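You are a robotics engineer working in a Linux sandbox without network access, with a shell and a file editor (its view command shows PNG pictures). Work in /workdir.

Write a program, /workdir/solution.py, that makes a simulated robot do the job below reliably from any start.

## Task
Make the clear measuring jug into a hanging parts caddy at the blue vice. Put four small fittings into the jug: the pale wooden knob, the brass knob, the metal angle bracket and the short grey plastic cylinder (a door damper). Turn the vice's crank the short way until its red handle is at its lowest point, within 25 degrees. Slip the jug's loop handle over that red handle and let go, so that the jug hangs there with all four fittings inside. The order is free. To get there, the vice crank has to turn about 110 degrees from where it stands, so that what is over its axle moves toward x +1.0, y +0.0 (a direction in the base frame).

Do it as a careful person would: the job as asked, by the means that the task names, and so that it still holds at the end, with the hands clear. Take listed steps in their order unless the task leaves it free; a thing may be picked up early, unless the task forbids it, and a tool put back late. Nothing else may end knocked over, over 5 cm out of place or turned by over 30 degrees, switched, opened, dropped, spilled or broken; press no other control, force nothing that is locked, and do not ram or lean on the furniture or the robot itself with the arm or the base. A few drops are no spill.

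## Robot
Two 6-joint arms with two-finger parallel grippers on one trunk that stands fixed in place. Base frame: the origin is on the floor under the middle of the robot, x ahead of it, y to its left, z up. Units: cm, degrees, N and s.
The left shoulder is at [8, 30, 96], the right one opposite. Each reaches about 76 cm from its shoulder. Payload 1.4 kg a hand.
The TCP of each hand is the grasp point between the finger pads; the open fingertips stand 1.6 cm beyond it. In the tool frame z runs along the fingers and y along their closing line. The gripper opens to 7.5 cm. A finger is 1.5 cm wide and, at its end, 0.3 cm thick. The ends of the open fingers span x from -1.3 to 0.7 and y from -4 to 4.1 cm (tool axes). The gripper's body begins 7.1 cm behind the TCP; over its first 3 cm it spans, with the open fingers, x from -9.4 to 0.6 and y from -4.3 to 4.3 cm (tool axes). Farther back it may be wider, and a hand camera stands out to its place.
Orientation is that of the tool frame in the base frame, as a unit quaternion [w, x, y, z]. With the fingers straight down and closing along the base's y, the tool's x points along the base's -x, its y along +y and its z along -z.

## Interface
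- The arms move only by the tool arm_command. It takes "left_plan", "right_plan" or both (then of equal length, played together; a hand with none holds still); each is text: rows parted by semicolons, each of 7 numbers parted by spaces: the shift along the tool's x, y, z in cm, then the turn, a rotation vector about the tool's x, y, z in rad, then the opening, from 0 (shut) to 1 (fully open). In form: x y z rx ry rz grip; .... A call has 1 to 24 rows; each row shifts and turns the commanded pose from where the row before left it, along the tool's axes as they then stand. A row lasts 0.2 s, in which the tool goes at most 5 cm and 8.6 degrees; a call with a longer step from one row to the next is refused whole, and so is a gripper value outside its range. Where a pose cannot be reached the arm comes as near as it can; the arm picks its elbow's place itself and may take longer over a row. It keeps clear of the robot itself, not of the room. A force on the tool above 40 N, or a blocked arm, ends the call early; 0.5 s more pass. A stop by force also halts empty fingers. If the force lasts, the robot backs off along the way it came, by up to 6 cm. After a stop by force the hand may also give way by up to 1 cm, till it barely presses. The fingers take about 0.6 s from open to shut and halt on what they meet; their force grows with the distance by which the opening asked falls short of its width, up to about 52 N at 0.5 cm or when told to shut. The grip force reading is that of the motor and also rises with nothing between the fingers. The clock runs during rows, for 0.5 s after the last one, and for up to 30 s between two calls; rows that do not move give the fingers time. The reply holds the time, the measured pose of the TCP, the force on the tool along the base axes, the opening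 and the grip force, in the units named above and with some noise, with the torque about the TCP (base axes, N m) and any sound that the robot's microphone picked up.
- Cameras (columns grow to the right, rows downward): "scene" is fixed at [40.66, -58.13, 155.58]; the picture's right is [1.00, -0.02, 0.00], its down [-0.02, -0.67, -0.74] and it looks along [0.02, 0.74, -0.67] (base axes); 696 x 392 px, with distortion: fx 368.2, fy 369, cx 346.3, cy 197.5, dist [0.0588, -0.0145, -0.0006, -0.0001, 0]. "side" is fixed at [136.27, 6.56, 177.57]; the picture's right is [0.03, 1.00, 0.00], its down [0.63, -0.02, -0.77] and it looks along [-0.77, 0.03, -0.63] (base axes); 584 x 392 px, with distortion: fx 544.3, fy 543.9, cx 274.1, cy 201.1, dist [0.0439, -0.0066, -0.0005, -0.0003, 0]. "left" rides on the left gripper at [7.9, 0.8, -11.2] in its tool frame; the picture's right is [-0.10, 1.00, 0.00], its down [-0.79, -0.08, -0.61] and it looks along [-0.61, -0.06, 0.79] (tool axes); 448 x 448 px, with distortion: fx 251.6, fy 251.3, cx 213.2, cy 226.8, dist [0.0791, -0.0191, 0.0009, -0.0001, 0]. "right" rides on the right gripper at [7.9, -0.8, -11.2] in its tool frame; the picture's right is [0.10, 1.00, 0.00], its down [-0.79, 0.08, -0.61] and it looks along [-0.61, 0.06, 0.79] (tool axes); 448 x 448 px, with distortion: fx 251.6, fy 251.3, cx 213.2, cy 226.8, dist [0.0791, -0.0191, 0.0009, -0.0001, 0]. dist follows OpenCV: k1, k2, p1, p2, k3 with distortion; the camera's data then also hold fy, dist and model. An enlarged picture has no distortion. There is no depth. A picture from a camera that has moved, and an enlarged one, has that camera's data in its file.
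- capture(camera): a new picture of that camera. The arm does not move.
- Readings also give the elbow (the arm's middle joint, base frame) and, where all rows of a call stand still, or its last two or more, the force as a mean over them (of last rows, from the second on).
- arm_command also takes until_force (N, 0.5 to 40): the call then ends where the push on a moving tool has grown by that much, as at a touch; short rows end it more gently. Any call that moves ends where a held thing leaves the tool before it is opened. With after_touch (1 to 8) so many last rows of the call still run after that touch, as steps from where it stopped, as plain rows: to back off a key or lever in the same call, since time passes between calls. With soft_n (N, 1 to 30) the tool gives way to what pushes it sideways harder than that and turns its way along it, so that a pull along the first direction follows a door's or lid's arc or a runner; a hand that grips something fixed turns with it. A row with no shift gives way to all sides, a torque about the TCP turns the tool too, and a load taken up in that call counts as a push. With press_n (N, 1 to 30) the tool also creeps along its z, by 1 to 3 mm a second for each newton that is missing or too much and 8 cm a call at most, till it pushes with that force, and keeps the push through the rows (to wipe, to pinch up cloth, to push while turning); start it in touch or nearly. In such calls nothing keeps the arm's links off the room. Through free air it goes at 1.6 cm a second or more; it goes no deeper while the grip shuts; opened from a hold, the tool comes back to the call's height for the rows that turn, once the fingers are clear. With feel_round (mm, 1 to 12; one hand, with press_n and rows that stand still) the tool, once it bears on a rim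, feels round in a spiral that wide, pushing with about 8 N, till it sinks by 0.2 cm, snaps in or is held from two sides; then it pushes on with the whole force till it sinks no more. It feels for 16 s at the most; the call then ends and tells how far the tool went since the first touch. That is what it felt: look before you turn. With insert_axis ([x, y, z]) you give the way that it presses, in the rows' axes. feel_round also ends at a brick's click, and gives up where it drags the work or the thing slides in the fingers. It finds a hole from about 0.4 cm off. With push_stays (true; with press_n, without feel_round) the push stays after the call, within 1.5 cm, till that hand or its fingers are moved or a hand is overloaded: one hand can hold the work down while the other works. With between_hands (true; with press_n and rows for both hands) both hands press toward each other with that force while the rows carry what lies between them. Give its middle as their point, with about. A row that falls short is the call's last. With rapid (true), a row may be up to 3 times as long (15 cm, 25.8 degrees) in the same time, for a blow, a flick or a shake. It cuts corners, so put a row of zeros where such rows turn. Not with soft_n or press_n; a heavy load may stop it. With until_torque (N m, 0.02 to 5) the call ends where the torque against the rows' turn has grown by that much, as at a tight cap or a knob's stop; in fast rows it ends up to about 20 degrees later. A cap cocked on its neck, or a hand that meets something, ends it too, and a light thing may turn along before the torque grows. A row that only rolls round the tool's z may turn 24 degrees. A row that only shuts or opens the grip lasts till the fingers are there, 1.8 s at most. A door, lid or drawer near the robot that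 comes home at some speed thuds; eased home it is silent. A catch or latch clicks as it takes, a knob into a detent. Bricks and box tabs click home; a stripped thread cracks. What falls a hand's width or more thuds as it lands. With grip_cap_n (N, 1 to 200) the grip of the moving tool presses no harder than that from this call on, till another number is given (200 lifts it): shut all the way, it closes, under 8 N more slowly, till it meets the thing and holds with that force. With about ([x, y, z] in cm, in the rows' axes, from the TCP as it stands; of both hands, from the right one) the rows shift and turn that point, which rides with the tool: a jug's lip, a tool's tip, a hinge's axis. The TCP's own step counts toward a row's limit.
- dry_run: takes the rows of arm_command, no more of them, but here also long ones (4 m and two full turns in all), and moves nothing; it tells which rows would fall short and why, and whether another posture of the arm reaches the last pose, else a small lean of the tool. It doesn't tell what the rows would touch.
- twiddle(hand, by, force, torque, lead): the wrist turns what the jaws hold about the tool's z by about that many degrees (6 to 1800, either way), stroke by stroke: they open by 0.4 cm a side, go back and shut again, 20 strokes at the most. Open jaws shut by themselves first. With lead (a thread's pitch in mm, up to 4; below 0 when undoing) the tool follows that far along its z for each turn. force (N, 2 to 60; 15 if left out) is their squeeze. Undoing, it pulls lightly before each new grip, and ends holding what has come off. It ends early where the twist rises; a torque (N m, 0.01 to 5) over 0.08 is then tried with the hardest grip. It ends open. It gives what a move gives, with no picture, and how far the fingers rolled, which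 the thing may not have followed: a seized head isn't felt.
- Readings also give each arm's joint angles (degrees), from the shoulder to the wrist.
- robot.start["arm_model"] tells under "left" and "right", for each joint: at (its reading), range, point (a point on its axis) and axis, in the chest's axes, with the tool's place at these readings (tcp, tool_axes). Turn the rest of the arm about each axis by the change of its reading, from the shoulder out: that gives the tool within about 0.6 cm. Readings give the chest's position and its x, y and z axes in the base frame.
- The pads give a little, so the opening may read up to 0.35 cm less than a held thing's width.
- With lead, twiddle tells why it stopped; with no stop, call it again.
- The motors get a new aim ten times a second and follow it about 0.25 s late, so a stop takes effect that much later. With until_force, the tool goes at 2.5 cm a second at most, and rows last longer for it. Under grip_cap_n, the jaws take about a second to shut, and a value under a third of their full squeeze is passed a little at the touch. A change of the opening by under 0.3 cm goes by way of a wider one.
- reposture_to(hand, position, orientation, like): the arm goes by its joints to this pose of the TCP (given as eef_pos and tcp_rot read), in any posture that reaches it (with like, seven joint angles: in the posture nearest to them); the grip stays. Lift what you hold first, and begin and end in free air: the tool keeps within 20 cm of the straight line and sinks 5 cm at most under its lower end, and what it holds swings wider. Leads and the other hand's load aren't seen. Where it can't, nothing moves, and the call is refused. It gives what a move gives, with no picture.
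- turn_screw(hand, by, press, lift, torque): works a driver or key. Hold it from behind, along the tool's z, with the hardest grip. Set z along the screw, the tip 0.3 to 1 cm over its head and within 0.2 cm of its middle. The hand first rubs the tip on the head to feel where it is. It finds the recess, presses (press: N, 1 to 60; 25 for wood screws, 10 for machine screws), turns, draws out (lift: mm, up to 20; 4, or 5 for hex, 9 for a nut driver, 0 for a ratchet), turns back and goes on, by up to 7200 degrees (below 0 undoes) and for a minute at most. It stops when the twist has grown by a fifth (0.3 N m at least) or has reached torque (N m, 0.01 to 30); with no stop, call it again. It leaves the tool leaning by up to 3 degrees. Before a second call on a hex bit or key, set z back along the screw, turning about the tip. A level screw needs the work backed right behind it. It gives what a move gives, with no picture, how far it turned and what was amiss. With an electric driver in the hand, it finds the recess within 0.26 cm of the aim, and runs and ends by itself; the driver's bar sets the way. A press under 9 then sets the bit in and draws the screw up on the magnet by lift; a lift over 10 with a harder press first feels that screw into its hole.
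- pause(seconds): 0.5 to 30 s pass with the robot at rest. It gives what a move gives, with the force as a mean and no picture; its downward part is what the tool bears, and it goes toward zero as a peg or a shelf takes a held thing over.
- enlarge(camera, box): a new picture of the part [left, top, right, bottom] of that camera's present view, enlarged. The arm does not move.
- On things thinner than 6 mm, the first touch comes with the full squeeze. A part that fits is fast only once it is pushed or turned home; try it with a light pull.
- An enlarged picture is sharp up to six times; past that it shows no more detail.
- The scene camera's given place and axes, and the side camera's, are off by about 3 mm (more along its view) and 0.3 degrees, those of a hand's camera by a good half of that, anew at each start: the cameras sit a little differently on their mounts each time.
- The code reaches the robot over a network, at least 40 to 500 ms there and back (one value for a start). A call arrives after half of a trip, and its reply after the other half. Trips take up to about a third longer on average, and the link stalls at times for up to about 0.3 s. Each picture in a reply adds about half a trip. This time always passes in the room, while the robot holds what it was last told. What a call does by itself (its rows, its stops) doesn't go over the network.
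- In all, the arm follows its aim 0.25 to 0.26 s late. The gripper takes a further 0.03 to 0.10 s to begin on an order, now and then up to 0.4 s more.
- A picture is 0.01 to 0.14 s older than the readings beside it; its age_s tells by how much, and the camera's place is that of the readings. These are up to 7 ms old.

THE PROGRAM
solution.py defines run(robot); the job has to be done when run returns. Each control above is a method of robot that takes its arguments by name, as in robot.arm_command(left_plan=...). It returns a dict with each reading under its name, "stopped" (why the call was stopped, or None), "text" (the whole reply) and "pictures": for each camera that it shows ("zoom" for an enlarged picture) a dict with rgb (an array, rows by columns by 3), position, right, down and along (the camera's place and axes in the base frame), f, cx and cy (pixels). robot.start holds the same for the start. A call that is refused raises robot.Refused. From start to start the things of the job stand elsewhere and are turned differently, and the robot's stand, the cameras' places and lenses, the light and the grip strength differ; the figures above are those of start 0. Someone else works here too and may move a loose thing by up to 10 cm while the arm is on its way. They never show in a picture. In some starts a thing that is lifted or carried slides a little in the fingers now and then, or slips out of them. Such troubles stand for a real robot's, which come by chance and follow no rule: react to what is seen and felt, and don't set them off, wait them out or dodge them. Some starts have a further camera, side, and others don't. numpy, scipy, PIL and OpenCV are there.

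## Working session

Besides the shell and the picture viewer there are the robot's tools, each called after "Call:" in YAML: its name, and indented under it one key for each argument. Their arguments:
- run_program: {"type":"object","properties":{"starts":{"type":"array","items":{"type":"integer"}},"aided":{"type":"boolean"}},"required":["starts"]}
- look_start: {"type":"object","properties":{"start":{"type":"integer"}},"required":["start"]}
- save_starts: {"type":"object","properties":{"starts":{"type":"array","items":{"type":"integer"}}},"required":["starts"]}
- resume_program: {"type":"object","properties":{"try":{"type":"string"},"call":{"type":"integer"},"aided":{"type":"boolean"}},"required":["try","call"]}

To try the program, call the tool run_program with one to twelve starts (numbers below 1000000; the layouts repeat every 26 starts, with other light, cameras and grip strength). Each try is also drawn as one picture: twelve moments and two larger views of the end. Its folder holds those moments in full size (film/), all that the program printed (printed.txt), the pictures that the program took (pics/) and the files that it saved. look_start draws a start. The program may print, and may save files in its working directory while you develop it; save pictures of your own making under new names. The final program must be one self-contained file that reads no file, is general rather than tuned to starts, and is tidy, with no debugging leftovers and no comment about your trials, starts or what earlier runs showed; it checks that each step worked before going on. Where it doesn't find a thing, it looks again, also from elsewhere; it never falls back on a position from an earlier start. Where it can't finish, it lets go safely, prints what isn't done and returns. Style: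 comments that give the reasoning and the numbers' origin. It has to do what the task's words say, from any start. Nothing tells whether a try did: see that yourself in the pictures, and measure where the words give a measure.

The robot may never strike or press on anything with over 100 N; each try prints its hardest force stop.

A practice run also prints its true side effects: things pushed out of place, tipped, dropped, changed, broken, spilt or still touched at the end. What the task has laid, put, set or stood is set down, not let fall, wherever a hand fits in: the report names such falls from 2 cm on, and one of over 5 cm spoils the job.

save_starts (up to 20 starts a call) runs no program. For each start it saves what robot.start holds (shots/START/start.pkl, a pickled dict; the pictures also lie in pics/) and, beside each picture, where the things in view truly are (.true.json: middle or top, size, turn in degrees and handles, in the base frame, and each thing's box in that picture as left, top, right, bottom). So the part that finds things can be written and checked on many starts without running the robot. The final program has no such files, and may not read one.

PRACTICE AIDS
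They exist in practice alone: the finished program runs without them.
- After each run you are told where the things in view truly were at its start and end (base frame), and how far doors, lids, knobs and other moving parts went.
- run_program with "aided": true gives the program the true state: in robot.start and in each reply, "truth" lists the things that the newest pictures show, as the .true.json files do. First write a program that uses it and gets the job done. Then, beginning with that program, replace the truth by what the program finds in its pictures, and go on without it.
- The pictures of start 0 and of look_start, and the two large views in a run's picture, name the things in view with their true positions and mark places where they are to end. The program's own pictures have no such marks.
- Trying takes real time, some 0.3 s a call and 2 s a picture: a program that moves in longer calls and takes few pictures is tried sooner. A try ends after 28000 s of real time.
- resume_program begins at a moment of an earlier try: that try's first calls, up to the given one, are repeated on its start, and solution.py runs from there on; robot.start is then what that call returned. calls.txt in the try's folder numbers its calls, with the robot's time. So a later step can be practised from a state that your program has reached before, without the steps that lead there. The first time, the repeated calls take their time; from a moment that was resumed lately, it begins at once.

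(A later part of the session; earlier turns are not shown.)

```bash
cd /workdir && cat src/a_geom.py src/b_shapes.py
```

```text
"""Make the measuring jug into a parts caddy that hangs on the vice's crank.

Order of work: find the vice, turn its crank, put the four fittings into the
standing jug, carry the jug by its rim to the crank and hang it there.

Poses are 4 x 4 matrices, lengths cm, angles degrees. All planning is done in
the bench frame: its origin is at bench height under the crank's axle, y runs
along the axle into the vice, z up. The hands' readings are some degrees off,
so each hand calibrates itself on the vice whenever its camera sees it.
"""
import itertools
import math

import cv2
import numpy as np
from scipy.spatial import ConvexHull
from scipy.spatial.distance import cdist
from scipy.spatial.transform import Rotation

X, Y, Z = range(3)
EYE = np.eye(4)
inv = np.linalg.inv
RANDOM = np.random.default_rng(0)


class Trouble(Exception):
    """A step cannot be done as things stand."""


# ---------------------------------------------------------------- poses
# These take arrays as well, so that many candidates are handled at once.

def length(v):
    return np.linalg.norm(v, axis=-1)


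def unit(v):
    return v / (length(v)[..., None] + 1e-12)


def wrap(angle):
    return (angle + 180) % 360 - 180


def heading(v):
    return np.degrees(np.arctan2(v[..., Y], v[..., X]))


def grid(*ranges):
    """All combinations of the ranges' values, as one flat array per range."""
    return [a.ravel() for a in np.meshgrid(*ranges, indexing="ij")]


def shift(x=0.0, y=0.0, z=0.0):
    offset = np.stack(np.broadcast_arrays(x, y, z), -1)
    pose = np.tile(EYE, offset.shape[:-1] + (1, 1))
    pose[..., :3, 3] = offset
    return pose


def turn(axis, angle):
    pose = np.tile(EYE, np.shape(angle) + (1, 1))
    i, j = (axis + 1) % 3, (axis + 2) % 3
    pose[..., i, i] = pose[..., j, j] = np.cos(np.radians(angle))
    pose[..., j, i] = np.sin(np.radians(angle))
    pose[..., i, j] = -pose[..., j, i]
    return pose


def stand(x, y, yaw):
    """Pose of a thing that stands on the bench."""
    return shift(x, y) @ turn(Z, yaw)


def motion(v):
    """Pose from a shift and a rotation vector; amount() is the reverse."""
    pose = shift(*v[:3])
    pose[:3, :3] = Rotation.from_rotvec(v[3:], degrees=True).as_matrix()
    return pose


def amount(pose):
    return np.r_[pose[:3, 3], Rotation.from_matrix(pose[:3, :3]).as_rotvec(degrees=True)]


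def between(a, b, part):
    return a @ motion(part * amount(inv(a) @ b))


def apart(a, b):
    """Distance and angle between two poses."""
    step = amount(inv(a) @ b)
    return length(step[:3]), length(step[3:])


def spot(pose):
    return pose[..., :3, 3]


def rotate(pose, vectors):
    return vectors @ np.swapaxes(pose[..., :3, :3], -1, -2)


def carry(pose, points):
    """Points (n x 3) of a pose's own frame, in the outer frame."""
    return rotate(pose, points) + spot(pose)[..., None, :]


def slant(pose):
    """Angle between a pose's z and the vertical."""
    return np.degrees(np.arccos(np.clip(pose[..., Z, Z], -1, 1)))


def derivative(function, x):
    at = function(x)
    return np.stack([(function(x + 1e-3 * e) - at) / 1e-3 for e in np.eye(len(x))], -1)


# ---------------------------------------------------------------- arm kinematics
# Link lengths and ranges are those of robot.start["arm_model"]. Side is +1
# for the left arm and -1 for the right one, which is its mirror image.

DOWN = turn(Y, 180)                     # fingers down, closing along y
UPPER_ARM, WRIST_LINK = 26.4, 7.4
FOREARM = np.array([24.5, 0, 6.0])
WRIST_TO_TCP = np.array([4.4, 0, 16.62])
ELBOW_STRAIGHT = math.degrees(math.atan2(FOREARM[Z], FOREARM[X]))
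JOINT_LOW = np.array([-148, -88, ELBOW_STRAIGHT + 8, -88, 2, -118])
JOINT_HIGH = np.array([173, 118, 175, 88, 178, 118])


def forward(joints, side):
    """Frames of elbow, forearm's end, wrist and tool, in the base frame."""
    q = np.moveaxis(joints, -1, 0)
    shoulder = shift(6, 30 * side, 96) @ turn(Z, -side * q[0]) @ shift(2) @ turn(Y, q[1])
    elbow = shoulder @ shift(z=UPPER_ARM) @ turn(Y, q[2] - 90)
    link = elbow @ shift(*FOREARM) @ turn(Y, q[3] - 90)
    wrist = link @ shift(z=-WRIST_LINK) @ turn(X, side * (q[4] - 90))
    return elbow, link, wrist, wrist @ turn(Z, side * q[5]) @ DOWN @ shift(*WRIST_TO_TCP)


def backward(tool, side):
    """Joint angles, elbow up, for a tool pose in the base frame; NaN out of reach."""
    wrist = spot(tool @ shift(*-WRIST_TO_TCP)) - [6, 30 * side, 96]
    azimuth = heading(wrist)
    in_plane = turn(Z, -azimuth) @ tool
    swing = np.degrees(np.arcsin(np.clip(in_plane[..., Y, Z], -1, 1)))
    pitch = (np.degrees(np.arctan2(in_plane[..., X, Z], in_plane[..., Z, Z])) + 60) % 360 - 60
    roll = heading((turn(X, -swing) @ turn(Y, 180 - pitch) @ in_plane @ DOWN)[..., X])
    out = length(wrist[..., :2]) - 2 - WRIST_LINK * np.sin(np.radians(pitch))
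    up = wrist[..., Z] - WRIST_LINK * np.cos(np.radians(pitch))
    forearm = length(FOREARM)
    cosine = (out ** 2 + up ** 2 - UPPER_ARM ** 2 - forearm ** 2) / (2 * UPPER_ARM * forearm)
    bend = np.arccos(np.where(np.abs(cosine) < 1, cosine, np.nan))
    shoulder = np.degrees(np.arctan2(out, up)
                          - np.arctan2(forearm * np.sin(bend), UPPER_ARM + forearm * cosine))
    elbow = np.degrees(bend) + ELBOW_STRAIGHT
    return np.stack([-side * azimuth, shoulder, elbow, pitch - shoulder - elbow,
                     90 + side * swing, side * roll], -1)


def outreach(joints):
    """How far the wrist stands ahead of the shoulder's upright axis; across that the arm flips."""
    return forward(joints * [0, 1, 1, 1, 1, 1], 1)[2][..., X, 3] - 6


def leeway(joints):
    """Degrees to the nearest joint limit; negative where a pose is out of reach."""
    return np.nan_to_num(np.minimum(joints - JOINT_LOW, JOINT_HIGH - joints).min(-1), nan=-99)


# ---------------------------------------------------------------- shapes
# All sizes were measured in enlarged pictures of the things.

COMPASS = unit(np.array([d for d in itertools.product((-1, 0, 1), repeat=3) if any(d)]))
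FAR = 5.0                               # clearances beyond this are all alike


class Solid:
    """A convex body: an obstacle, a screen for the view, or a source of edges."""

    def __init__(self, points, crease=50):
        self.points = np.asarray(points, float)
        hull = ConvexHull(self.points)
        self.faces = np.unique(hull.equations.round(4), axis=0)
        # Bevel planes make the largest plane distance a close bound on the true one.
        bevels = np.c_[COMPASS, -(self.points @ COMPASS.T).max(0)]
        self.planes = np.r_[self.faces, bevels].astype(np.float32)
        self.low, self.high = self.points.min(0), self.points.max(0)
        face, corner = np.nonzero(hull.neighbors > np.arange(len(hull.neighbors))[:, None])
        normals = hull.equations[np.stack([face, hull.neighbors[face, corner]], 1), :3]
        flat = (normals[:, 0] * normals[:, 1]).sum(1)
        ends = hull.simplices[face[:, None], (corner[:, None] + [1, 2]) % 3]
        self.edges, self.normals = self.points[ends[flat < 0.9995]], normals[flat < 0.9995]
        self.sharp = flat[flat < 0.9995] < math.cos(math.radians(crease))

    def distance(self, points):
        return (self.planes[:, :3] @ points.T + self.planes[:, 3:]).max(0)

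    def hides(self, points, eye):
        """Whether the line from a point to the eye passes through the body."""
        height = points @ self.faces[:, :3].T + self.faces[:, 3] + 0.08
        rate = (eye - points) @ self.faces[:, :3].T
        crossing = -height / np.where(np.abs(rate) < 1e-9, 1e-9, rate)
        enters = np.where(rate <= -1e-9, crossing, 0).max(-1).clip(0)
        return enters < np.where(rate > -1e-9, crossing, 1).min(-1).clip(None, 1)


def box(x0, x1, y0, y1, z0, z1, bevel=0.0):
    b = bevel
    corners = np.stack(grid([x0 + b, x1 - b], [y0 + b, y1 - b], [z0 + b, z1 - b]), 1)
    return (corners[:, None] + b * COMPASS).reshape(-1, 3) if b else corners


def lathe(axis, *profile, sides=20):
    """Points of a turned body from (radius, place along the axis) pairs."""
    angles = np.arange(sides) * 2 * np.pi / sides
    points = [[r * math.cos(a), r * math.sin(a), h] for r, h in profile for a in angles]
    return np.roll(points, (axis + 1) % 3, axis=1)


def chain(points, spacing):
    """Points strung along a polyline."""
    points = np.asarray(points, float)
    legs = [np.linspace(a, b, math.ceil(length((b - a)[:3]) / spacing), endpoint=False)
            for a, b in zip(points, points[1:])]
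    return np.concatenate(legs + [points[-1:]])


def hidden(points, eye, solids):
    return np.any([s.hides(points, eye) for s in solids], axis=0)


def clockwise(points, ways, eye, inward):
    """Edge directions turned so that the eye sees the body on their right."""
    return ways * np.sign((np.cross(points - eye, ways) * inward).sum(-1))[..., None]


def outline(solids, eye, spacing):
    """Points and directions along the silhouettes and sharp edges that the eye sees."""
    found = []
    for solid in solids:
        start, run = solid.edges[:, 0], solid.edges[:, 1] - solid.edges[:, 0]
        facing = np.einsum("ijk,ik->ij", solid.normals, eye - start) > 0
        shown = (facing[:, 0] != facing[:, 1]) | (facing[:, 0] & solid.sharp)
        ends = np.cumsum(length(run) * shown)
        along = np.arange(spacing / 2, ends[-1], spacing)
        edge = np.searchsorted(ends, along)
        ways = unit(run[edge])
        points = solid.edges[edge, 1] - ways * (ends[edge] - along)[:, None]
        ways = clockwise(points, ways, eye, solid.points.mean(0) - points)
        others = [s for s in solids if s is not solid]
        free = ~hidden(points, eye, others) if others else np.ones(len(points), bool)
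        found.append(np.c_[points, ways][free])
    found = np.concatenate(found)
    return found[:, :3], found[:, 3:]


def moved(pose, balls):
    """Balls (rows of x, y, z, radius) of a pose's own frame, in the outer frame."""
    return np.c_[carry(pose, balls[:, :3]), balls[:, 3]]


def clearance(balls, radii, obstacles):
    """Least gap between balls (... x n x 3) and obstacles, FAR at the most."""
    points = balls.reshape(-1, 3).astype(np.float32)
    radius = np.broadcast_to(radii, balls.shape[:-1]).ravel()
    gap = np.full(len(points), FAR)
    x, y, z = points.T.copy()
    for thing in obstacles:
        low, high = thing.low - FAR - radii.max(), thing.high + FAR + radii.max()
        near = np.nonzero((x > low[X]) & (x < high[X]) & (y > low[Y]) & (y < high[Y])
                          & (z > low[Z]) & (z < high[Z]))[0]
        if len(near):
            gap[near] = np.minimum(gap[near], thing.distance(points[near]) - radius[near])
    return gap.reshape(balls.shape[:-1]).min(-1)


# The vice, bolted to a corner of the bench.
BENCH_HEIGHT = 86.0                     # over the floor
BENCH_FRONT, BENCH_END = -15.92, 6.04   # x and y of the two edges at that corner
BENCH_BACK, BENCH_WALL = 16.5, 68.0     # where the boring machine and the wall begin
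AXLE_HEIGHT, CRANK_RADIUS = 5.2, 6.0
PEG_RADIUS, PEG_TIP, PEG_ROOT = 1.07, -8.73, -1.94   # the peg is the crank's red handle
CRANK_START = 70.0                      # from the top toward +x: the task's 110 short of 180


def jaw(*profile):
    return Solid([[x, y, z] for x in (-5.92, 5.92) for y, z in profile], crease=25)


VICE = [Solid(box(-7.46, 7.46, 6.94, 24.9, 0, 1.69, 0.4)),
        Solid(box(-3.49, 3.49, 10.99, 23.84, 1.2, 8.41, 0.6)),
        jaw((10.98, 8.58), (16.81, 8.58), (12.94, 13.44), (10.98, 13.44)),
        jaw((2.92, 7.87), (8.16, 7.87), (8.16, 13.44), (6.3, 13.44)),
        Solid(box(2.48, 3.56, 2.82, 6.73, 2.58, 8)),
        Solid(box(-3.56, -2.48, 2.82, 6.73, 2.58, 8)),
        Solid(box(-2.15, 2.15, -0.06, 12, 3.01, 7.39))]
BOLTS = [Solid(lathe(Z, (0.82, 1), (0.82, 2.24), sides=6) + [x, y, 0])
         for x in (-5.53, 5.53) for y in (9.4, 22.41)]
BENCH_TOP = Solid(box(BENCH_FRONT, 60, BENCH_END, 90, -2.42, 0))
ROOM = [Solid(box(BENCH_FRONT, 60, BENCH_END - 1, 90, -80, -2.42)),     # drawers with handles
        Solid(box(BENCH_BACK, 60, BENCH_END, 90, 0, 70)),
        Solid(box(-90, 60, BENCH_WALL, 90, -80, 90))]
CRANK_PARTS = [lathe(Y, (1.39, -2.7), (1.39, -0.36)),
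               lathe(Z, (0.51, -4), (0.51, CRANK_RADIUS)) + [0, -1.79, 0],
               lathe(Y, (1.27, -3.01), (1.27, -0.74)) + [0, 0, -4.8],
               lathe(Y, (PEG_RADIUS - 0.3, PEG_TIP), (PEG_RADIUS, PEG_TIP + 0.3),
                     (PEG_RADIUS, PEG_ROOT)) + [0, 0, CRANK_RADIUS]]


def crank_pose(angle):
    return shift(z=AXLE_HEIGHT) @ turn(Y, angle)


def crank_solids(angle):
    """Hub, arm, counterweight and, last, the peg."""
    return [Solid(carry(crank_pose(angle), part)) for part in CRANK_PARTS]


def peg_spot(angle, y):
    return spot(crank_pose(angle) @ shift(0, y, CRANK_RADIUS))


# The jug: origin in the middle of its foot, x toward the handle.
JUG_HEIGHT, JUG_FOOT, JUG_RIM, JUG_WALL = 14.5, 5.05, 5.95, 0.3
HANDLE = np.array([[5.7, 0, 13.35], [8.45, 0, 13.3], [9.58, 0, 12.0], [9.3, 0, 3.6]])   # its axis
HANDLE_DEPTH, HANDLE_WIDTH = 1.14, 2.2
SPOUT = np.array([[a, 1.22 * math.exp(-(a / 17.4) ** 2)] for a in range(-32, 33, 4)])   # angle, bulge


def jug_radius(height):
    return JUG_FOOT + (JUG_RIM - JUG_FOOT) * np.clip(height / JUG_HEIGHT, 0, 1)


class JugWall:
    """The jug's thin wall as an obstacle, hollow so that fingers can go inside."""

    def __init__(self, pose):
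        self.into = inv(pose)
        corners = carry(pose, box(-JUG_RIM, JUG_RIM, -JUG_RIM, JUG_RIM, 0, JUG_HEIGHT))
        self.low, self.high = corners.min(0), corners.max(0)

    def distance(self, points):
        x, y, z = carry(self.into, points).T
        off_wall = np.abs(np.hypot(x, y) - jug_radius(z) + JUG_WALL / 2)
        return np.hypot(off_wall, (np.abs(z - JUG_HEIGHT / 2) - JUG_HEIGHT / 2).clip(0)) - JUG_WALL / 2


def jug_obstacles(pose):
    """Spout, handle and, last, the wall."""
    parts = [box(-7.2, -5.5, -1.8, 1.8, 12, JUG_HEIGHT), box(5.8, 10.1, -1, 1, 3.5, 14)]
    return [Solid(carry(pose, part)) for part in parts] + [JugWall(pose)]


def jug_balls():
    """The jug as a load: rows of x, y, z, radius."""
    rings = [lathe(Z, (jug_radius(z) - 1, z), sides=14) for z in (1, 5, 9.5, JUG_HEIGHT - 1)]
    body = np.concatenate(rings + [[[-6.2, 0, JUG_HEIGHT - 1]], chain(HANDLE, 1.5)])
    return np.c_[body, np.ones(len(body))]


class Rest:
    """One way in which a fitting can lie on the bench, and how to pinch it then.

    A grip is (x, y, height of the fingertips, directions of the closing line,
    width held, largest lean of the closing line), all in the resting frame.
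    """

    def __init__(self, parts, grips, pose=EYE, symmetry=360):
        parts = [carry(pose, part) for part in parts]
        every = np.concatenate(parts)
        middle = (every.min(0) + every.max(0)) / 2
        self.parts = [part - [middle[X], middle[Y], every[:, Z].min()] for part in parts]
        self.solids = [Solid(part) for part in self.parts]
        self.grips, self.symmetry = grips, symmetry
        corners = np.concatenate(self.parts)
        corners = corners[np.unique((corners @ COMPASS.T).argmax(0))]
        self.balls = np.c_[corners, np.zeros(len(corners))]     # as a load


KNOB = [lathe(Z, (1.45, 0), (1.7, 0.3), (1.7, 0.65), (0.7, 1.4)), lathe(Z, (0.68, 1.2), (0.68, 2.6))]
DAMPER = [box(-3.1, 1.4, -0.8, 0.8, 0, 1.4, 0.25), lathe(X, (0.35, 1.2), (0.35, 3.1), sides=12) + [0, 0, 0.7]]
BRACKET = [box(-2, 2, -1.5, 1.5, 0, 0.2), box(-2, -1.8, -1.5, 1.5, 0, 4)]
# The first rest is the usual one; a fitting that has slipped may lie in the others.
KNOB_RESTS = [Rest(KNOB, [(0, 0, 1.4, range(0, 180, 15), 1.3, 12)], symmetry=1),
              Rest(KNOB, [(-0.5, 0, 0.8, [90], 3.4, 10), (0.8, 0, 0.3, [90], 1.3, 10)], turn(Y, 117))]
# The wooden and the brass knob have one shape and both go in, so they need not be told apart.
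RESTS = {"first knob": KNOB_RESTS,
         "second knob": KNOB_RESTS,
         "damper": [Rest(DAMPER, [(x, 0, 0.3, [90], 1.6, 16) for x in (-0.8, -1.6, 0.2, -2.4)]
                         + [(0, 0, 0.3, [0], 6.2, 4)])],
         "bracket": [Rest(BRACKET, [(-1.8, 0, 1.6, [90], 3.0, 8), (-1.9, 0, 2.4, [0], 0.2, 12)]),
                     Rest(BRACKET, [(0.3, 1.9, 1.2, [90], 0.2, 12), (-1.9, -0.3, 1.2, [0], 0.2, 12)],
                          turn(X, 90)),
                     Rest(BRACKET, [(0, 0, 1.2, [90], 3.0, 8)], turn(Y, 135), symmetry=180)]}


class Fitting:
    def __init__(self, name, rest, pose):
        self.name, self.rest, self.pose = name, rest, pose
        self.solids = [Solid(carry(pose, part)) for part in rest.parts]


# The hand, in the tool frame. A finger is a triangular plate, thin at the tip;
# its rim is given as x, z and the thickness there.
FINGERTIP, FINGER_EDGE, FULL_OPENING = 1.6, 0.7, 7.5
FINGER_RIM = np.array([[0.7, -5.8, 2.55], [0.7, -4.7, 2.55], [0.7, -1.2, 0.9], [0.7, 1.6, 0.3],
                       [-0.5, 1.6, 0.3], [-3.3, -1.2, 0.9], [-6.0, -3.6, 2.1],
                       [-9.4, -4.8, 2.55], [-9.4, -5.8, 2.55]])


def finger_points(rim, opening, side):
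    x, z, thickness = np.tile(rim, (2, 1)).T
    thickness[:len(rim)] = 0
    return np.stack([x, side * (opening / 2 + thickness), z], 1)


def hand_parts(opening):
    """Corner points of the convex pieces of the hand that its own camera sees."""
    pieces = [FINGER_RIM[2:6], FINGER_RIM[[0, 1, 2, 5, 6]], FINGER_RIM[[0, 1, 6, 7, 8]]]
    return [finger_points(piece, opening, side) for piece in pieces for side in (1, -1)] + [
        box(-9.4, 0.7, -4.3, 4.3, -8.2, -5.8), lathe(Z, (3, -8), (3, -14), sides=8) - [4.4, 0, 0]]


def hand_balls(opening):
    """The hand as rows of x, y, z, radius: fingers, rails, motor, wrist and camera."""
    rim = np.r_[chain(FINGER_RIM[1:-1], 1.0), [[-1.5, -2.5, 1.5], [-3.5, -4.5, 2.5]]]
    fingers = np.concatenate([finger_points(rim, opening, side) for side in (1, -1)])
    rails = [[x, y, -7, 1.45] for x, y in
             ((-8.2, -3.1), (-0.5, -3.1), (-0.5, 3.1), (-8.2, 3.1), (-8.2, -3.1))]
    return np.concatenate([np.c_[fingers, np.zeros(len(fingers))], chain(rails, 1.6),
                           chain([[-4.4, 0, -9, 3.1], [-4.4, 0, -17, 3.5]], 2.7),
                           chain([[-1, 0, -11.9, 0.8], [7, 0, -11.9, 0.8]], 1.4),
                           [[-8, 0, -9.2, 1.8], [8.7, 0, -11.7, 2.2]]])
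```

```bash
cd /workdir && ls runs/015_start42 && cat dev/lib.py dev/dry.py dev/par.sh src/z_log.py
```

```text
calls.txt
film
film.png
log.pkl
pics
printed.txt
solution.py
trace.txt
import glob,pickle,json,sys,time,os
sys.path.insert(0,'/workdir')
exec(''.join(open(f).read() for f in sorted(glob.glob('/workdir/src/[a-y]*.py'))))
from mont import mont
np.set_printoptions(precision=2,suppress=True,linewidth=170)
def truths(s):
    T={}
    for c in ['scene','side','left','right']:
        try: th=json.load(open(f'/workdir/shots/{s}/pics/000_{c}.true.json'))['things']
        except Exception: continue
        for t in th: T[(t['name'],tuple(t['centre']))]=t
    return list(T.values())
def named(th,n): return [t for t in th if t['name']==n]
def true_bench(th):
    c=named(th,'vice crank')[0];return shift(*c['pivot'][:2],86)@turn(Z,heading(np.array(c['axis']))-90)
def true_jug(th):
    j=named(th,'measuring jug')[0];return shift(*j['centre'][:2],86)@turn(Z,j['yaw'])@shift(-1.5)
class Mock:
    def __init__(s,k): s.start=pickle.load(open(f'/workdir/shots/{k}/start.pkl','rb'))
def load(d): return pickle.load(open(f'/workdir/runs/{d}/log.pkl','rb'))
def tagged(L,tag): return [L[i+1]['r']['pictures']['zoom'] for i,l in enumerate(L) if l['call']=='mark' and l['tag']==tag]
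def looks(L): return [(L[i-1]['r']['pictures']['zoom'],l,L[i-1]['r'].get('truth')) for i,l in enumerate(L) if l['call']=='mark' and l['tag']=='look']
def bgr(p,g=.7,k=1): return cv2.resize((255*(p['rgb'][:,:,::-1]/255.)**g).astype(np.uint8),None,fx=k,fy=k,interpolation=cv2.INTER_CUBIC)
def dots(im,view,P,col=(0,255,0),k=1):
    for x,y in (view.pixels(P)+.5)*k-.5:
        if abs(x)<5000 and abs(y)<5000: cv2.circle(im,(int(round(x)),int(round(y))),1 if k>1.5 else 0,col,-1)
    return im
def undist(p):
    K=np.array([[p['f'],0,p['cx']],[0,p['fy'],p['cy']],[0,0,1]]);N=K.copy();N[1,1]=p['f']
    return dict(p,rgb=cv2.undistort(p['rgb'],K,p['dist'],None,N))
def true_fittings(th,B,names=None):
    out={};kn=['first knob','second knob']
    for t in th:
        n={'door damper':'damper','angle bracket':'bracket'}.get(t['name']) or (kn.pop(0) if t['name']=='door knob' else None)
        if n: out[n]=Fitting(n,RESTS[n][0],inv(B)@shift(*t['centre'][:2],86)@turn(Z,t['yaw']))
    return out
def desc(g): return f"phi {heading(spot(g)):.0f} tilt {180-slant(g):.0f}"
def view_of_look(k):
    p,m,_=k;v=View(p,m['camera']);v.calibrated=m['quality']>=0.6
    tool=m['tool'];v.free[v.cover([carry(tool,part) for part in hand_parts(m['width'])],5)]=0;v.pic=p
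    return v
def crop(v,P,r,size=330,g=.8):
    c=v.pixels(P);h=r*v.scale(P);k=size/(2*h);M=np.array([[k,0,(h-c[0])*k],[0,k,(h-c[1])*k]])
    im=cv2.warpAffine(bgr(v.pic,g),M,(size,size),flags=cv2.INTER_CUBIC)
    def draw(Q,col=(0,255,0)):
        for x,y in v.pixels(Q)*k+M[:,2]:
            if abs(x)<5000 and abs(y)<5000: cv2.circle(im,(int(round(x)),int(round(y))),1,col,-1)
    return im,draw
def tours():
    out=[]
    for o in pickle.load(open('/workdir/dev/tours.pkl','rb')):
        v=view_of_look((o['p'],dict(camera=o['camera'],quality=1,tool=o['tool'],width=7.5),None));v.d=o['d'];v.things=o['things'];out.append(v)
    return out
def unpack(L,b):
    l=L[b['i']];p=l['r']['pictures']['zoom'];v=View(p,b['camera'].copy());v.pic=p;v.calibrated=b['calibrated']
    v.free=np.unpackbits(b['free'])[:v.free.size].reshape(v.free.shape);return v
def marks(L,tag): return [l for l in L if l['call']=='mark' and l['tag']==tag]
def mkjob(r,B): return Job(r,[Arm(r,'left'),Arm(r,'right')],B)
class Still:
    def __init__(s,start): s.start=start
def restore(d,t):
    """Job as it stood at robot time t of a logged run."""
    L=load(d);J=mkjob(Still(L[0]['r']),marks(L,'bench')[0]['bench'])
    for l in L:
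        if l['call']=='mark':
            if l['t']>t: break
            if l['tag']=='look': a=J.arms[l['arm']=='right'];a.errors=l['errors'];a.calibrated=True
            if l['tag'] in('locate_jug','relocate_jug') and l['result'] is not None: J.jug=l['result'][0] if l['tag']=='locate_jug' else l['result']
            if l['tag']=='crank_angle' and l['result'] is not None: J.crank=l['result']
        elif l['call']=='arm_command' and l['r']['t']<=t:
            for a in J.arms: a.reply=l['r'];a.command=a.reading();a.opening=max(a.width(),0)
    return J
def grip_of(phi,tilt):
    return [g for g in rim_grips() if abs(heading(spot(g))-phi)<1.5 and abs(180-slant(g)-tilt)<2]
"""Kinematic rehearsal: true perception, ideal arms. usage: dry.py mode seeds..."""
exec(open('/workdir/dev/lib.py').read())
import traceback
class W: pass
def check(arm,q):
    obs=W.J.fixed+crank_solids(W.crank)[:-1]+W.J.other(arm).as_obstacles()
    g=arm.gap(q,[o for o in obs if o is not BENCH_TOP],load=arm.load if arm.mass else NO_LOAD).min()
    if g<0.2: W.log.append(f'GAP {g:.1f} {arm.name} {spot(arm.tool(q[-1])).round()}')
    if W.holder is None or W.held!='jug':
        g=arm.gap(q,jug_obstacles(W.jug),opening=max(arm.opening,1.2),load=NO_LOAD).min()
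        if g<0.2 and not W.J.hung: W.log.append(f'JUGGAP {g:.1f} {arm.name} {spot(arm.tool(q[-1])).round()}')
def setq(arm,q):
    P=forward(q-arm.errors[:6],arm.side)[-1];x,y,z,w=Rotation.from_matrix(P[:3,:3]).as_quat()
    arm.reply=dict(arm.reply,**{arm.name+'_eef_pos':spot(P),arm.name+'_tcp_rot':[w,x,y,z]});arm.command=P
    if W.holder is arm and W.held=='jug': W.jug=arm.tool()@W.rel
def follow(arm,path,speed):
    fine=np.concatenate([np.linspace(a,b,int(np.abs(b-a).max()/2)+2) for a,b in zip(path,path[1:])])
    check(arm,fine);setq(arm,path[-1]);W.moves+=1
def nudge(arm,goal):
    if leeway(arm.solve(goal))<-2: raise Trouble('cannot reach (nudge)')
    setq(arm,arm.solve(goal));return 0
def grip(arm,o):
    arm.opening=o;w=o
    if o==0:
        t=spot(arm.tool());near=[n for n,f in W.fit.items() if length((spot(f.pose)-t)[:2])<4 and t[2]<6]
        if abs(length((t-spot(W.jug))[:2])-5.7)<1 and 11<t[2]<15: W.holder,W.held,W.rel,w=arm,'jug',inv(arm.tool())@W.jug,.5;W.twisted=False
        elif near: n=min(near,key=lambda n:length(spot(W.fit[n].pose)-t));W.holder,W.held,w=arm,W.fit.pop(n),W.width
    elif W.holder is arm:
        if W.held=='jug':
            if W.jug[2,3]>-1.5: W.jug=stand(*spot(W.jug)[:2],heading(W.jug[:3,0]))
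            else: W.log.append(f'hung tilt {slant(W.jug):.0f}')
        elif arm.tool()[2,3]<6: W.fit[W.held.name]=W.held
        W.holder=None
    arm.reply=dict(arm.reply,**{arm.name+'_opening':w})
class V: calibrated=True
def look(arm):
    v=V();v.eye=spot(arm.tool()@arm.mount);arm.calibrated=True;return v
Arm.follow,Arm.nudge,Arm.grip,Arm.look,Arm.weigh=follow,nudge,grip,look,lambda a:0
def crank_angle(v,near=None):
    if W.J.crank==180: W.crank=180+W.rng.normal(0,4)
    return W.crank
def locate_jug(v): return W.jug,True
def relocate_jug(v,b): return W.jug
def locate_fittings(v,wanted,*a): return {n:f for n,f in W.fit.items() if n in wanted}
def fit_fitting(v,rest,m,r): return min(W.fit.values(),key=lambda f:length(spot(f.pose)-m)).pose,1
def watch(J,arm,b,p):
    if J.hung: return b
    if not W.twisted: W.twisted=True;W.rel=motion(W.rng.normal(0,[.2,.2,.2,3,5,3]))@W.rel;W.jug=arm.tool()@W.rel
    return W.jug
Job.watch=watch
_f=Job.fetch
def fetch(J,arm,name,tool,opening,width): W.width=width;return _f(J,arm,name,tool,opening,width)
Job.fetch=fetch
_p=Job.plan_jug
def plan(J,hang=True):
    r=_p(J,hang);W.log.append(f"{r[0].name[0]}{heading(spot(r[1])):.0f}/{180-slant(r[1]):.0f}"+('' if r[2] is None else f">{spot(r[2])[:2].round()}"));return r
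Job.plan_jug=plan
_print=print
def print(*a): W.log.append(' '.join(map(str,a)))
def trial(k,mode):
    W.rng=rng=np.random.default_rng(k);th=truths(k%26);B=true_bench(th);r=Mock(k%26);r.pause=lambda **k:0
    W.log,W.moves,W.holder,W.crank=[],0,None,70
    W.J=J=mkjob(r,B);W.jug=inv(B)@true_jug(th);W.fit=true_fittings(th,B)
    for a in J.arms: a.errors[:6]=rng.normal(0,1.5,6)
    if 'j' in mode:
        for _ in range(999):
            a=rng.uniform(0,6.3);d=rng.uniform(3,10);P=shift(d*np.cos(a),d*np.sin(a))@W.jug@turn(Z,rng.uniform(-30,30));b=jug_balls()
            if P[0,3]>BENCH_FRONT+6 and clearance(carry(P,b[:,:3]),b[:,3],VICE+ROOM[1:]+[s for f in W.fit.values() for s in f.solids])>1: W.jug=P;break
    if 'f' in mode:
        n=list(W.fit)[rng.integers(4)];f=W.fit.pop(n)
        for _ in range(999):
            a=rng.uniform(0,6.3);d=rng.uniform(3,10);P=shift(d*np.cos(a),d*np.sin(a))@f.pose@turn(Z,rng.uniform(-30,30));b=f.rest.balls
            if P[0,3]>BENCH_FRONT+2 and P[1,3]>BENCH_END+2 and clearance(carry(P,b[:,:3]),b[:,3],VICE+jug_obstacles(W.jug)+[s for g in W.fit.values() for s in g.solids])>.5 and length(spot(P)-spot(W.jug))>6: break
        W.fit[n]=Fitting(n,f.rest,P);W.log.append(f'{n} at {spot(P)[:2].round(1)} {heading(P[:3,0]):.0f}')
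    t=time.time()
    for a in J.arms: a.rise()
    if 'h' in mode: W.fit={};J.crank=W.crank=180+rng.normal(0,4);J.turned=True;J.filled=set(RESTS)
    try:
        if 'h' in mode: J.attempt(J.hang_jug,5);J.attempt(J.withdraw,3)
        elif 'o' in mode: J.crank=W.crank=180;J.attempt(J.fill,3);J.turned=J.seen_hanging=True
        else: J.work()
    except Exception: W.log.append(traceback.format_exc())
    _print(k,'OK ' if not J.left_undone() else 'FAIL',W.moves,'%.0fs'%(time.time()-t),' | '.join(W.log),flush=True)
if __name__=='__main__':
    for k in sys.argv[2:]: trial(int(k),sys.argv[1])
#!/bin/sh
# par.sh script mode first last
export OMP_NUM_THREADS=1 OPENBLAS_NUM_THREADS=1
python3 $1 $2 $(seq $3 2 $4) > /tmp/pa 2>&1 &
python3 $1 $2 $(seq $(($3+1)) 2 $4) > /tmp/pb 2>&1
wait; sort -n -s /tmp/pa /tmp/pb
import pickle,time,traceback
np.set_printoptions(precision=2,suppress=True,linewidth=170)
class Logged:
    def __init__(s,robot):
        s._r=robot;s.start=robot.start;s.Refused=robot.Refused;s.log=[];s.truth={};s.t=0;s.note(robot.start)
        s.log.append(dict(call='start',kw={},r=robot.start))
    def note(s,r):
        seen={};s.t=r.get('t',s.t)
        for t in r.get('truth') or []: seen.setdefault(t['name'],[]).append(t)
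        s.truth.update(seen)
    def __getattr__(s,name):
        def call(**kw):
            r=getattr(s._r,name)(**kw);s.log.append(dict(call=name,kw=kw,r=r));s.note(r)
            if r.get('stopped'): say('STOP',r['stopped'])
            return r
        return call
    def mark(s,tag,**kw): s.log.append(dict(call='mark',tag=tag,t=s.t,**kw))
    def save(s): pickle.dump(s.log,open('log.pkl','wb'))
LINES=[]
def say(*a):
    LINES.append('%3.0f '%R.t+' '.join('%.2f'%x if isinstance(x,(float,np.floating)) else str(x) for x in a))
def tbench():
    c=R.truth['vice crank'][0];return shift(*c['pivot'][:2],86)@turn(Z,heading(np.array(c['axis']))-90)
def tjug():
    j=R.truth['measuring jug'][0];c=np.array(j['centre']);h=np.array(j['handles'][0])-c
    rot=turn(Z,heading(h))@turn(Y,-(math.degrees(math.asin(h[2]/length(h)))-5.3)) if j['tilt']>2 else turn(Z,j['yaw'])
    return inv(tbench())@shift(*c)@rot@shift(-1.5,0,-7.25)
def jerr(P,at=EYE):
    return '' if P is None or not R.truth else 'err '+str(amount(inv(tjug()@at)@P@at).round(1))
def pack(v): return dict(camera=v.camera.copy(),free=np.packbits(v.free),i=v.index,calibrated=v.calibrated)
def wrapf(owner,name,after):
    f=getattr(owner,name) if owner else globals()[name]
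    def g(*a,**k):
        before=[pack(x) for x in a if isinstance(x,View)] or [pack(x) for x in (a[0] if isinstance(a[0],list) else [])]
        r=f(*a,**k);after(r,before,*a,**k);return r
    setattr(owner,name,g) if owner else globals().update({name:g})
_vi=View.__init__
def vi(s,p,c):
    _vi(s,p,c);s.index=max(i for i,l in enumerate(R.log) if l['call'] in('enlarge','start'))
View.__init__=vi
_hi=HazeView.__init__
def hi(s,v): _hi(s,v);globals().update(LAST=s)
HazeView.__init__=hi
_look=Arm.look
def look(self):
    self.quality=-1;before=self.tool();v=_look(self)
    R.mark('look',arm=self.name,camera=v.camera,errors=self.errors.copy(),quality=self.quality,width=self.width(),tool=self.tool())
    say(' look',self.name[0],'q',self.quality,v.calibrated,'moved',*apart(before,self.tool()),'eye',v.eye.round());return v
Arm.look=look
def tj(): return tjug() if R.truth else None
wrapf(None,'locate_jug',lambda r,b,v:(R.mark('locate_jug',views=b,result=r,true=tj()),say('locate_jug',np.array(LAST.note),r[1],'' if r[0] is None else (spot(r[0])[:2].round(1),round(heading(r[0][:3,0]))),jerr(r[0]))))
wrapf(None,'relocate_jug',lambda r,b,v,P:(R.mark('relocate_jug',views=b,result=r,believed=P,true=tj()),say('relocate_jug',LAST.note[0],None if r is None else np.array(apart(r,P)),jerr(r))))
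wrapf(None,'track_jug',lambda r,b,v,P,pv,sc:(R.mark('track_jug',views=b,result=r,believed=P,pivot=pv,screens=[s.points for s in sc],true=tj(),crank=JOB.crank),say('track_jug',len(v),track_jug.note[0],None if r is None else amount(inv(P@shift(*PEG_SLOT))@r@shift(*PEG_SLOT)).round(1),jerr(r,shift(*PEG_SLOT)))))
wrapf(None,'crank_angle',lambda r,b,v,near=None:(R.mark('crank_angle',views=b,result=r,near=near),say('crank',r,'q',getattr(v,'quality',-1),(v.eye-spot(b[0]['camera'])).round(2),R.truth['vice crank'][0]['now'] if R.truth else '')))
wrapf(None,'locate_fittings',lambda r,b,v,w,J,t,fits,l:(R.mark('locate_fittings',views=b,wanted=w,jug=J,taken=t,result={n:f.pose for n,f in r.items()}),say('fittings',*[f'{n[:3]}{RESTS[n].index(f.rest)} {f.share:.2f} {spot(f.pose)[:2].round(1)}' for n,f in r.items()])))
wrapf(None,'fit_fitting',lambda r,b,v,rest,m,rad:rad<2 and (R.mark('fit_fitting',views=b,middle=m,result=r,rest=[(n,rs.index(rest)) for n,rs in RESTS.items() if rest in rs][0]),say('close fit',r[1],(spot(r[0])-m)[:2])))
wrapf(Job,'take',lambda r,b,s,arm,*a:say('took',arm.name,arm.width(),'mass',arm.weigh()))
wrapf(Job,'put_in',lambda r,b,s,arm,n,w:say('PUT IN',n))
wrapf(Job,'set_down',lambda r,b,s,arm,p:say('set down',spot(p)))
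wrapf(Job,'slip_on',lambda r,b,s,arm,p:say('slip_on',r,'tilt',slant(p[0]),arm.width()))
wrapf(Job,'lower_onto_peg',lambda r,b,s,arm,p:say('lowered',r,arm.weigh()))
wrapf(Job,'bring',lambda r,b,s,arm,p:say('brought',arm.width(),'mass',arm.weigh(),amount(inv(p)@arm.tool()@inv(s.grasp))))
wrapf(Job,'plan_jug',lambda r,b,s,h=True:say('plan',r[0].name,round(heading(spot(r[1]))),round(180-slant(r[1])),None if r[2] is None else spot(r[2])))
wrapf(Arm,'nudge',lambda r,b,s,g:s.mass and g[1,3]<5 and say('  nudge',(spot(s.tool())-spot(g))))
wrapf(Job,'__init__',lambda r,b,s,robot,arms,bench:(globals().update(JOB=s),R.mark('bench',bench=bench),R.truth and say('bench err',amount(inv(tbench())@bench))))
_run=run;_print=print
def print(*a): say(*a);_print('%.0f'%R.t,*a)
def run(robot):
    global R
    R=Logged(robot);t0=time.time()
    try: _run(R)
    except Exception: LINES.append(traceback.format_exc());_print(LINES[-1][-600:])
    finally:
        R.save();open('trace.txt','w').write('\n'.join(LINES)+'\nreal s %d\n'%(time.time()-t0))
```

```bash
cd /workdir && cat runs/015_start42/trace.txt; cat runs/015_start42/printed.txt | tail -30
```

```text
  9 bench err [-1.03  0.56  0.06  0.    0.   -0.37]
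 15  look r q 0.89 True moved 1.21 4.61 eye [ -3. -19.  35.]
 15 crank 69.68 q 0.84 [-0.05 -0.09 -0.07] 70.00
 43  look r q 0.85 True moved 0.17 0.44 eye [ -4. -17.  32.]
 43 crank 179.42 q 0.87 [-0.08 -0.04 -0.01] 179.10
 53  look l q 0.86 True moved 0.98 1.75 eye [-24.  15.  45.]
 53 locate_jug [  0.91   1.    18.39 -21.3 ] True (array([-7.2, 38.5]), -11) err [ 0.1 -0.2  0.   0.   0.   0.1]
 58  look l q 0.87 True moved 0.11 0.60 eye [-12.  -6.  28.]
 58 fittings fir0 0.96 [-11.2   9.8] dam0 0.92 [-12.1  20.8] bra0 0.88 [-11.8  16.3] sec0 0.87 [-12.5  25.5]
 71  look l q 0.75 True moved 0.08 0.09 eye [-24.  19.  14.]
 71 close fit 0.92 [-0.11 -0.02]
 84 took left 1.25 mass 0.09
 93  look l q -1 False moved 0.03 0.16 eye [-19.  27.  17.]
 93 relocate_jug 0.68 [0.92 0.39] err [0.9 0.4 0.  0.  0.  0.5]
110 PUT IN second knob
118  look l q 0.83 True moved 0.09 0.21 eye [-13.  -3.  16.]
118 close fit 0.91 [ 0.01 -0.06]
125 took left 1.27 mass -0.03
136  look l q -1 False moved 0.02 0.00 eye [-19.  31.  16.]
136 relocate_jug 0.48 [1.35 1.15] err [ 0.5 -1.5  0.   0.   0.   0.7]
142  look l q 0.85 True moved 0.05 0.05 eye [-17.  10.  45.]
142 locate_jug [ 0.91  0.91 26.91 -6.39] True (array([-6.3, 38.9]), -10) err [ 0.1 -0.3  0.   0.   0.  -0.2]
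149  look l q -1 False moved 0.03 0.00 eye [-18.  25.  16.]
149 relocate_jug 0.53 [1.68 0.35] err [1.2 1.  0.  0.  0.  0.1]
168 PUT IN first knob
175  look l q 0.80 True moved 0.09 0.30 eye [-20.   6.  16.]
175 close fit 0.77 [0.02 0.1 ]
187 took left 0.15 mass -0.13
198  look l q -1 False moved 0.05 0.00 eye [-19.  28.  16.]
198 relocate_jug 0.53 [1.61 1.82] err [1.4 0.7 0.  0.  0.  1.6]
215 PUT IN bracket
222  look l q 0.83 True moved 0.06 0.04 eye [-25.  21.  12.]
222 close fit 0.95 [ 0.  -0.1]
238 took left 1.50 mass -0.11
248  look l q -1 False moved 0.02 0.16 eye [-16.  25.  17.]
248 relocate_jug 0.61 [0.8  0.37] err [0.6 0.4 0.  0.  0.  0.2]
258 PUT IN damper
263  look l q 0.81 True moved 0.02 0.02 eye [-19.  21.  35.]
263 fittings
274  look l q 0.87 True moved 0.02 0.05 eye [-17.  -5.  27.]
274 fittings
274 Trouble: no hand can take the jug
274 Trouble: no hand can take the jug
274 Trouble: no hand can take the jug
274 Trouble: no hand can take the jug
274 Trouble: no hand can take the jug
300 Not done: the jug is not seen to hang on the crank.
real s 579
274 Trouble: no hand can take the jug
274 Trouble: no hand can take the jug
274 Trouble: no hand can take the jug
274 Trouble: no hand can take the jug
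274 Trouble: no hand can take the jug
300 Not done: the jug is not seen to hang on the crank.
```

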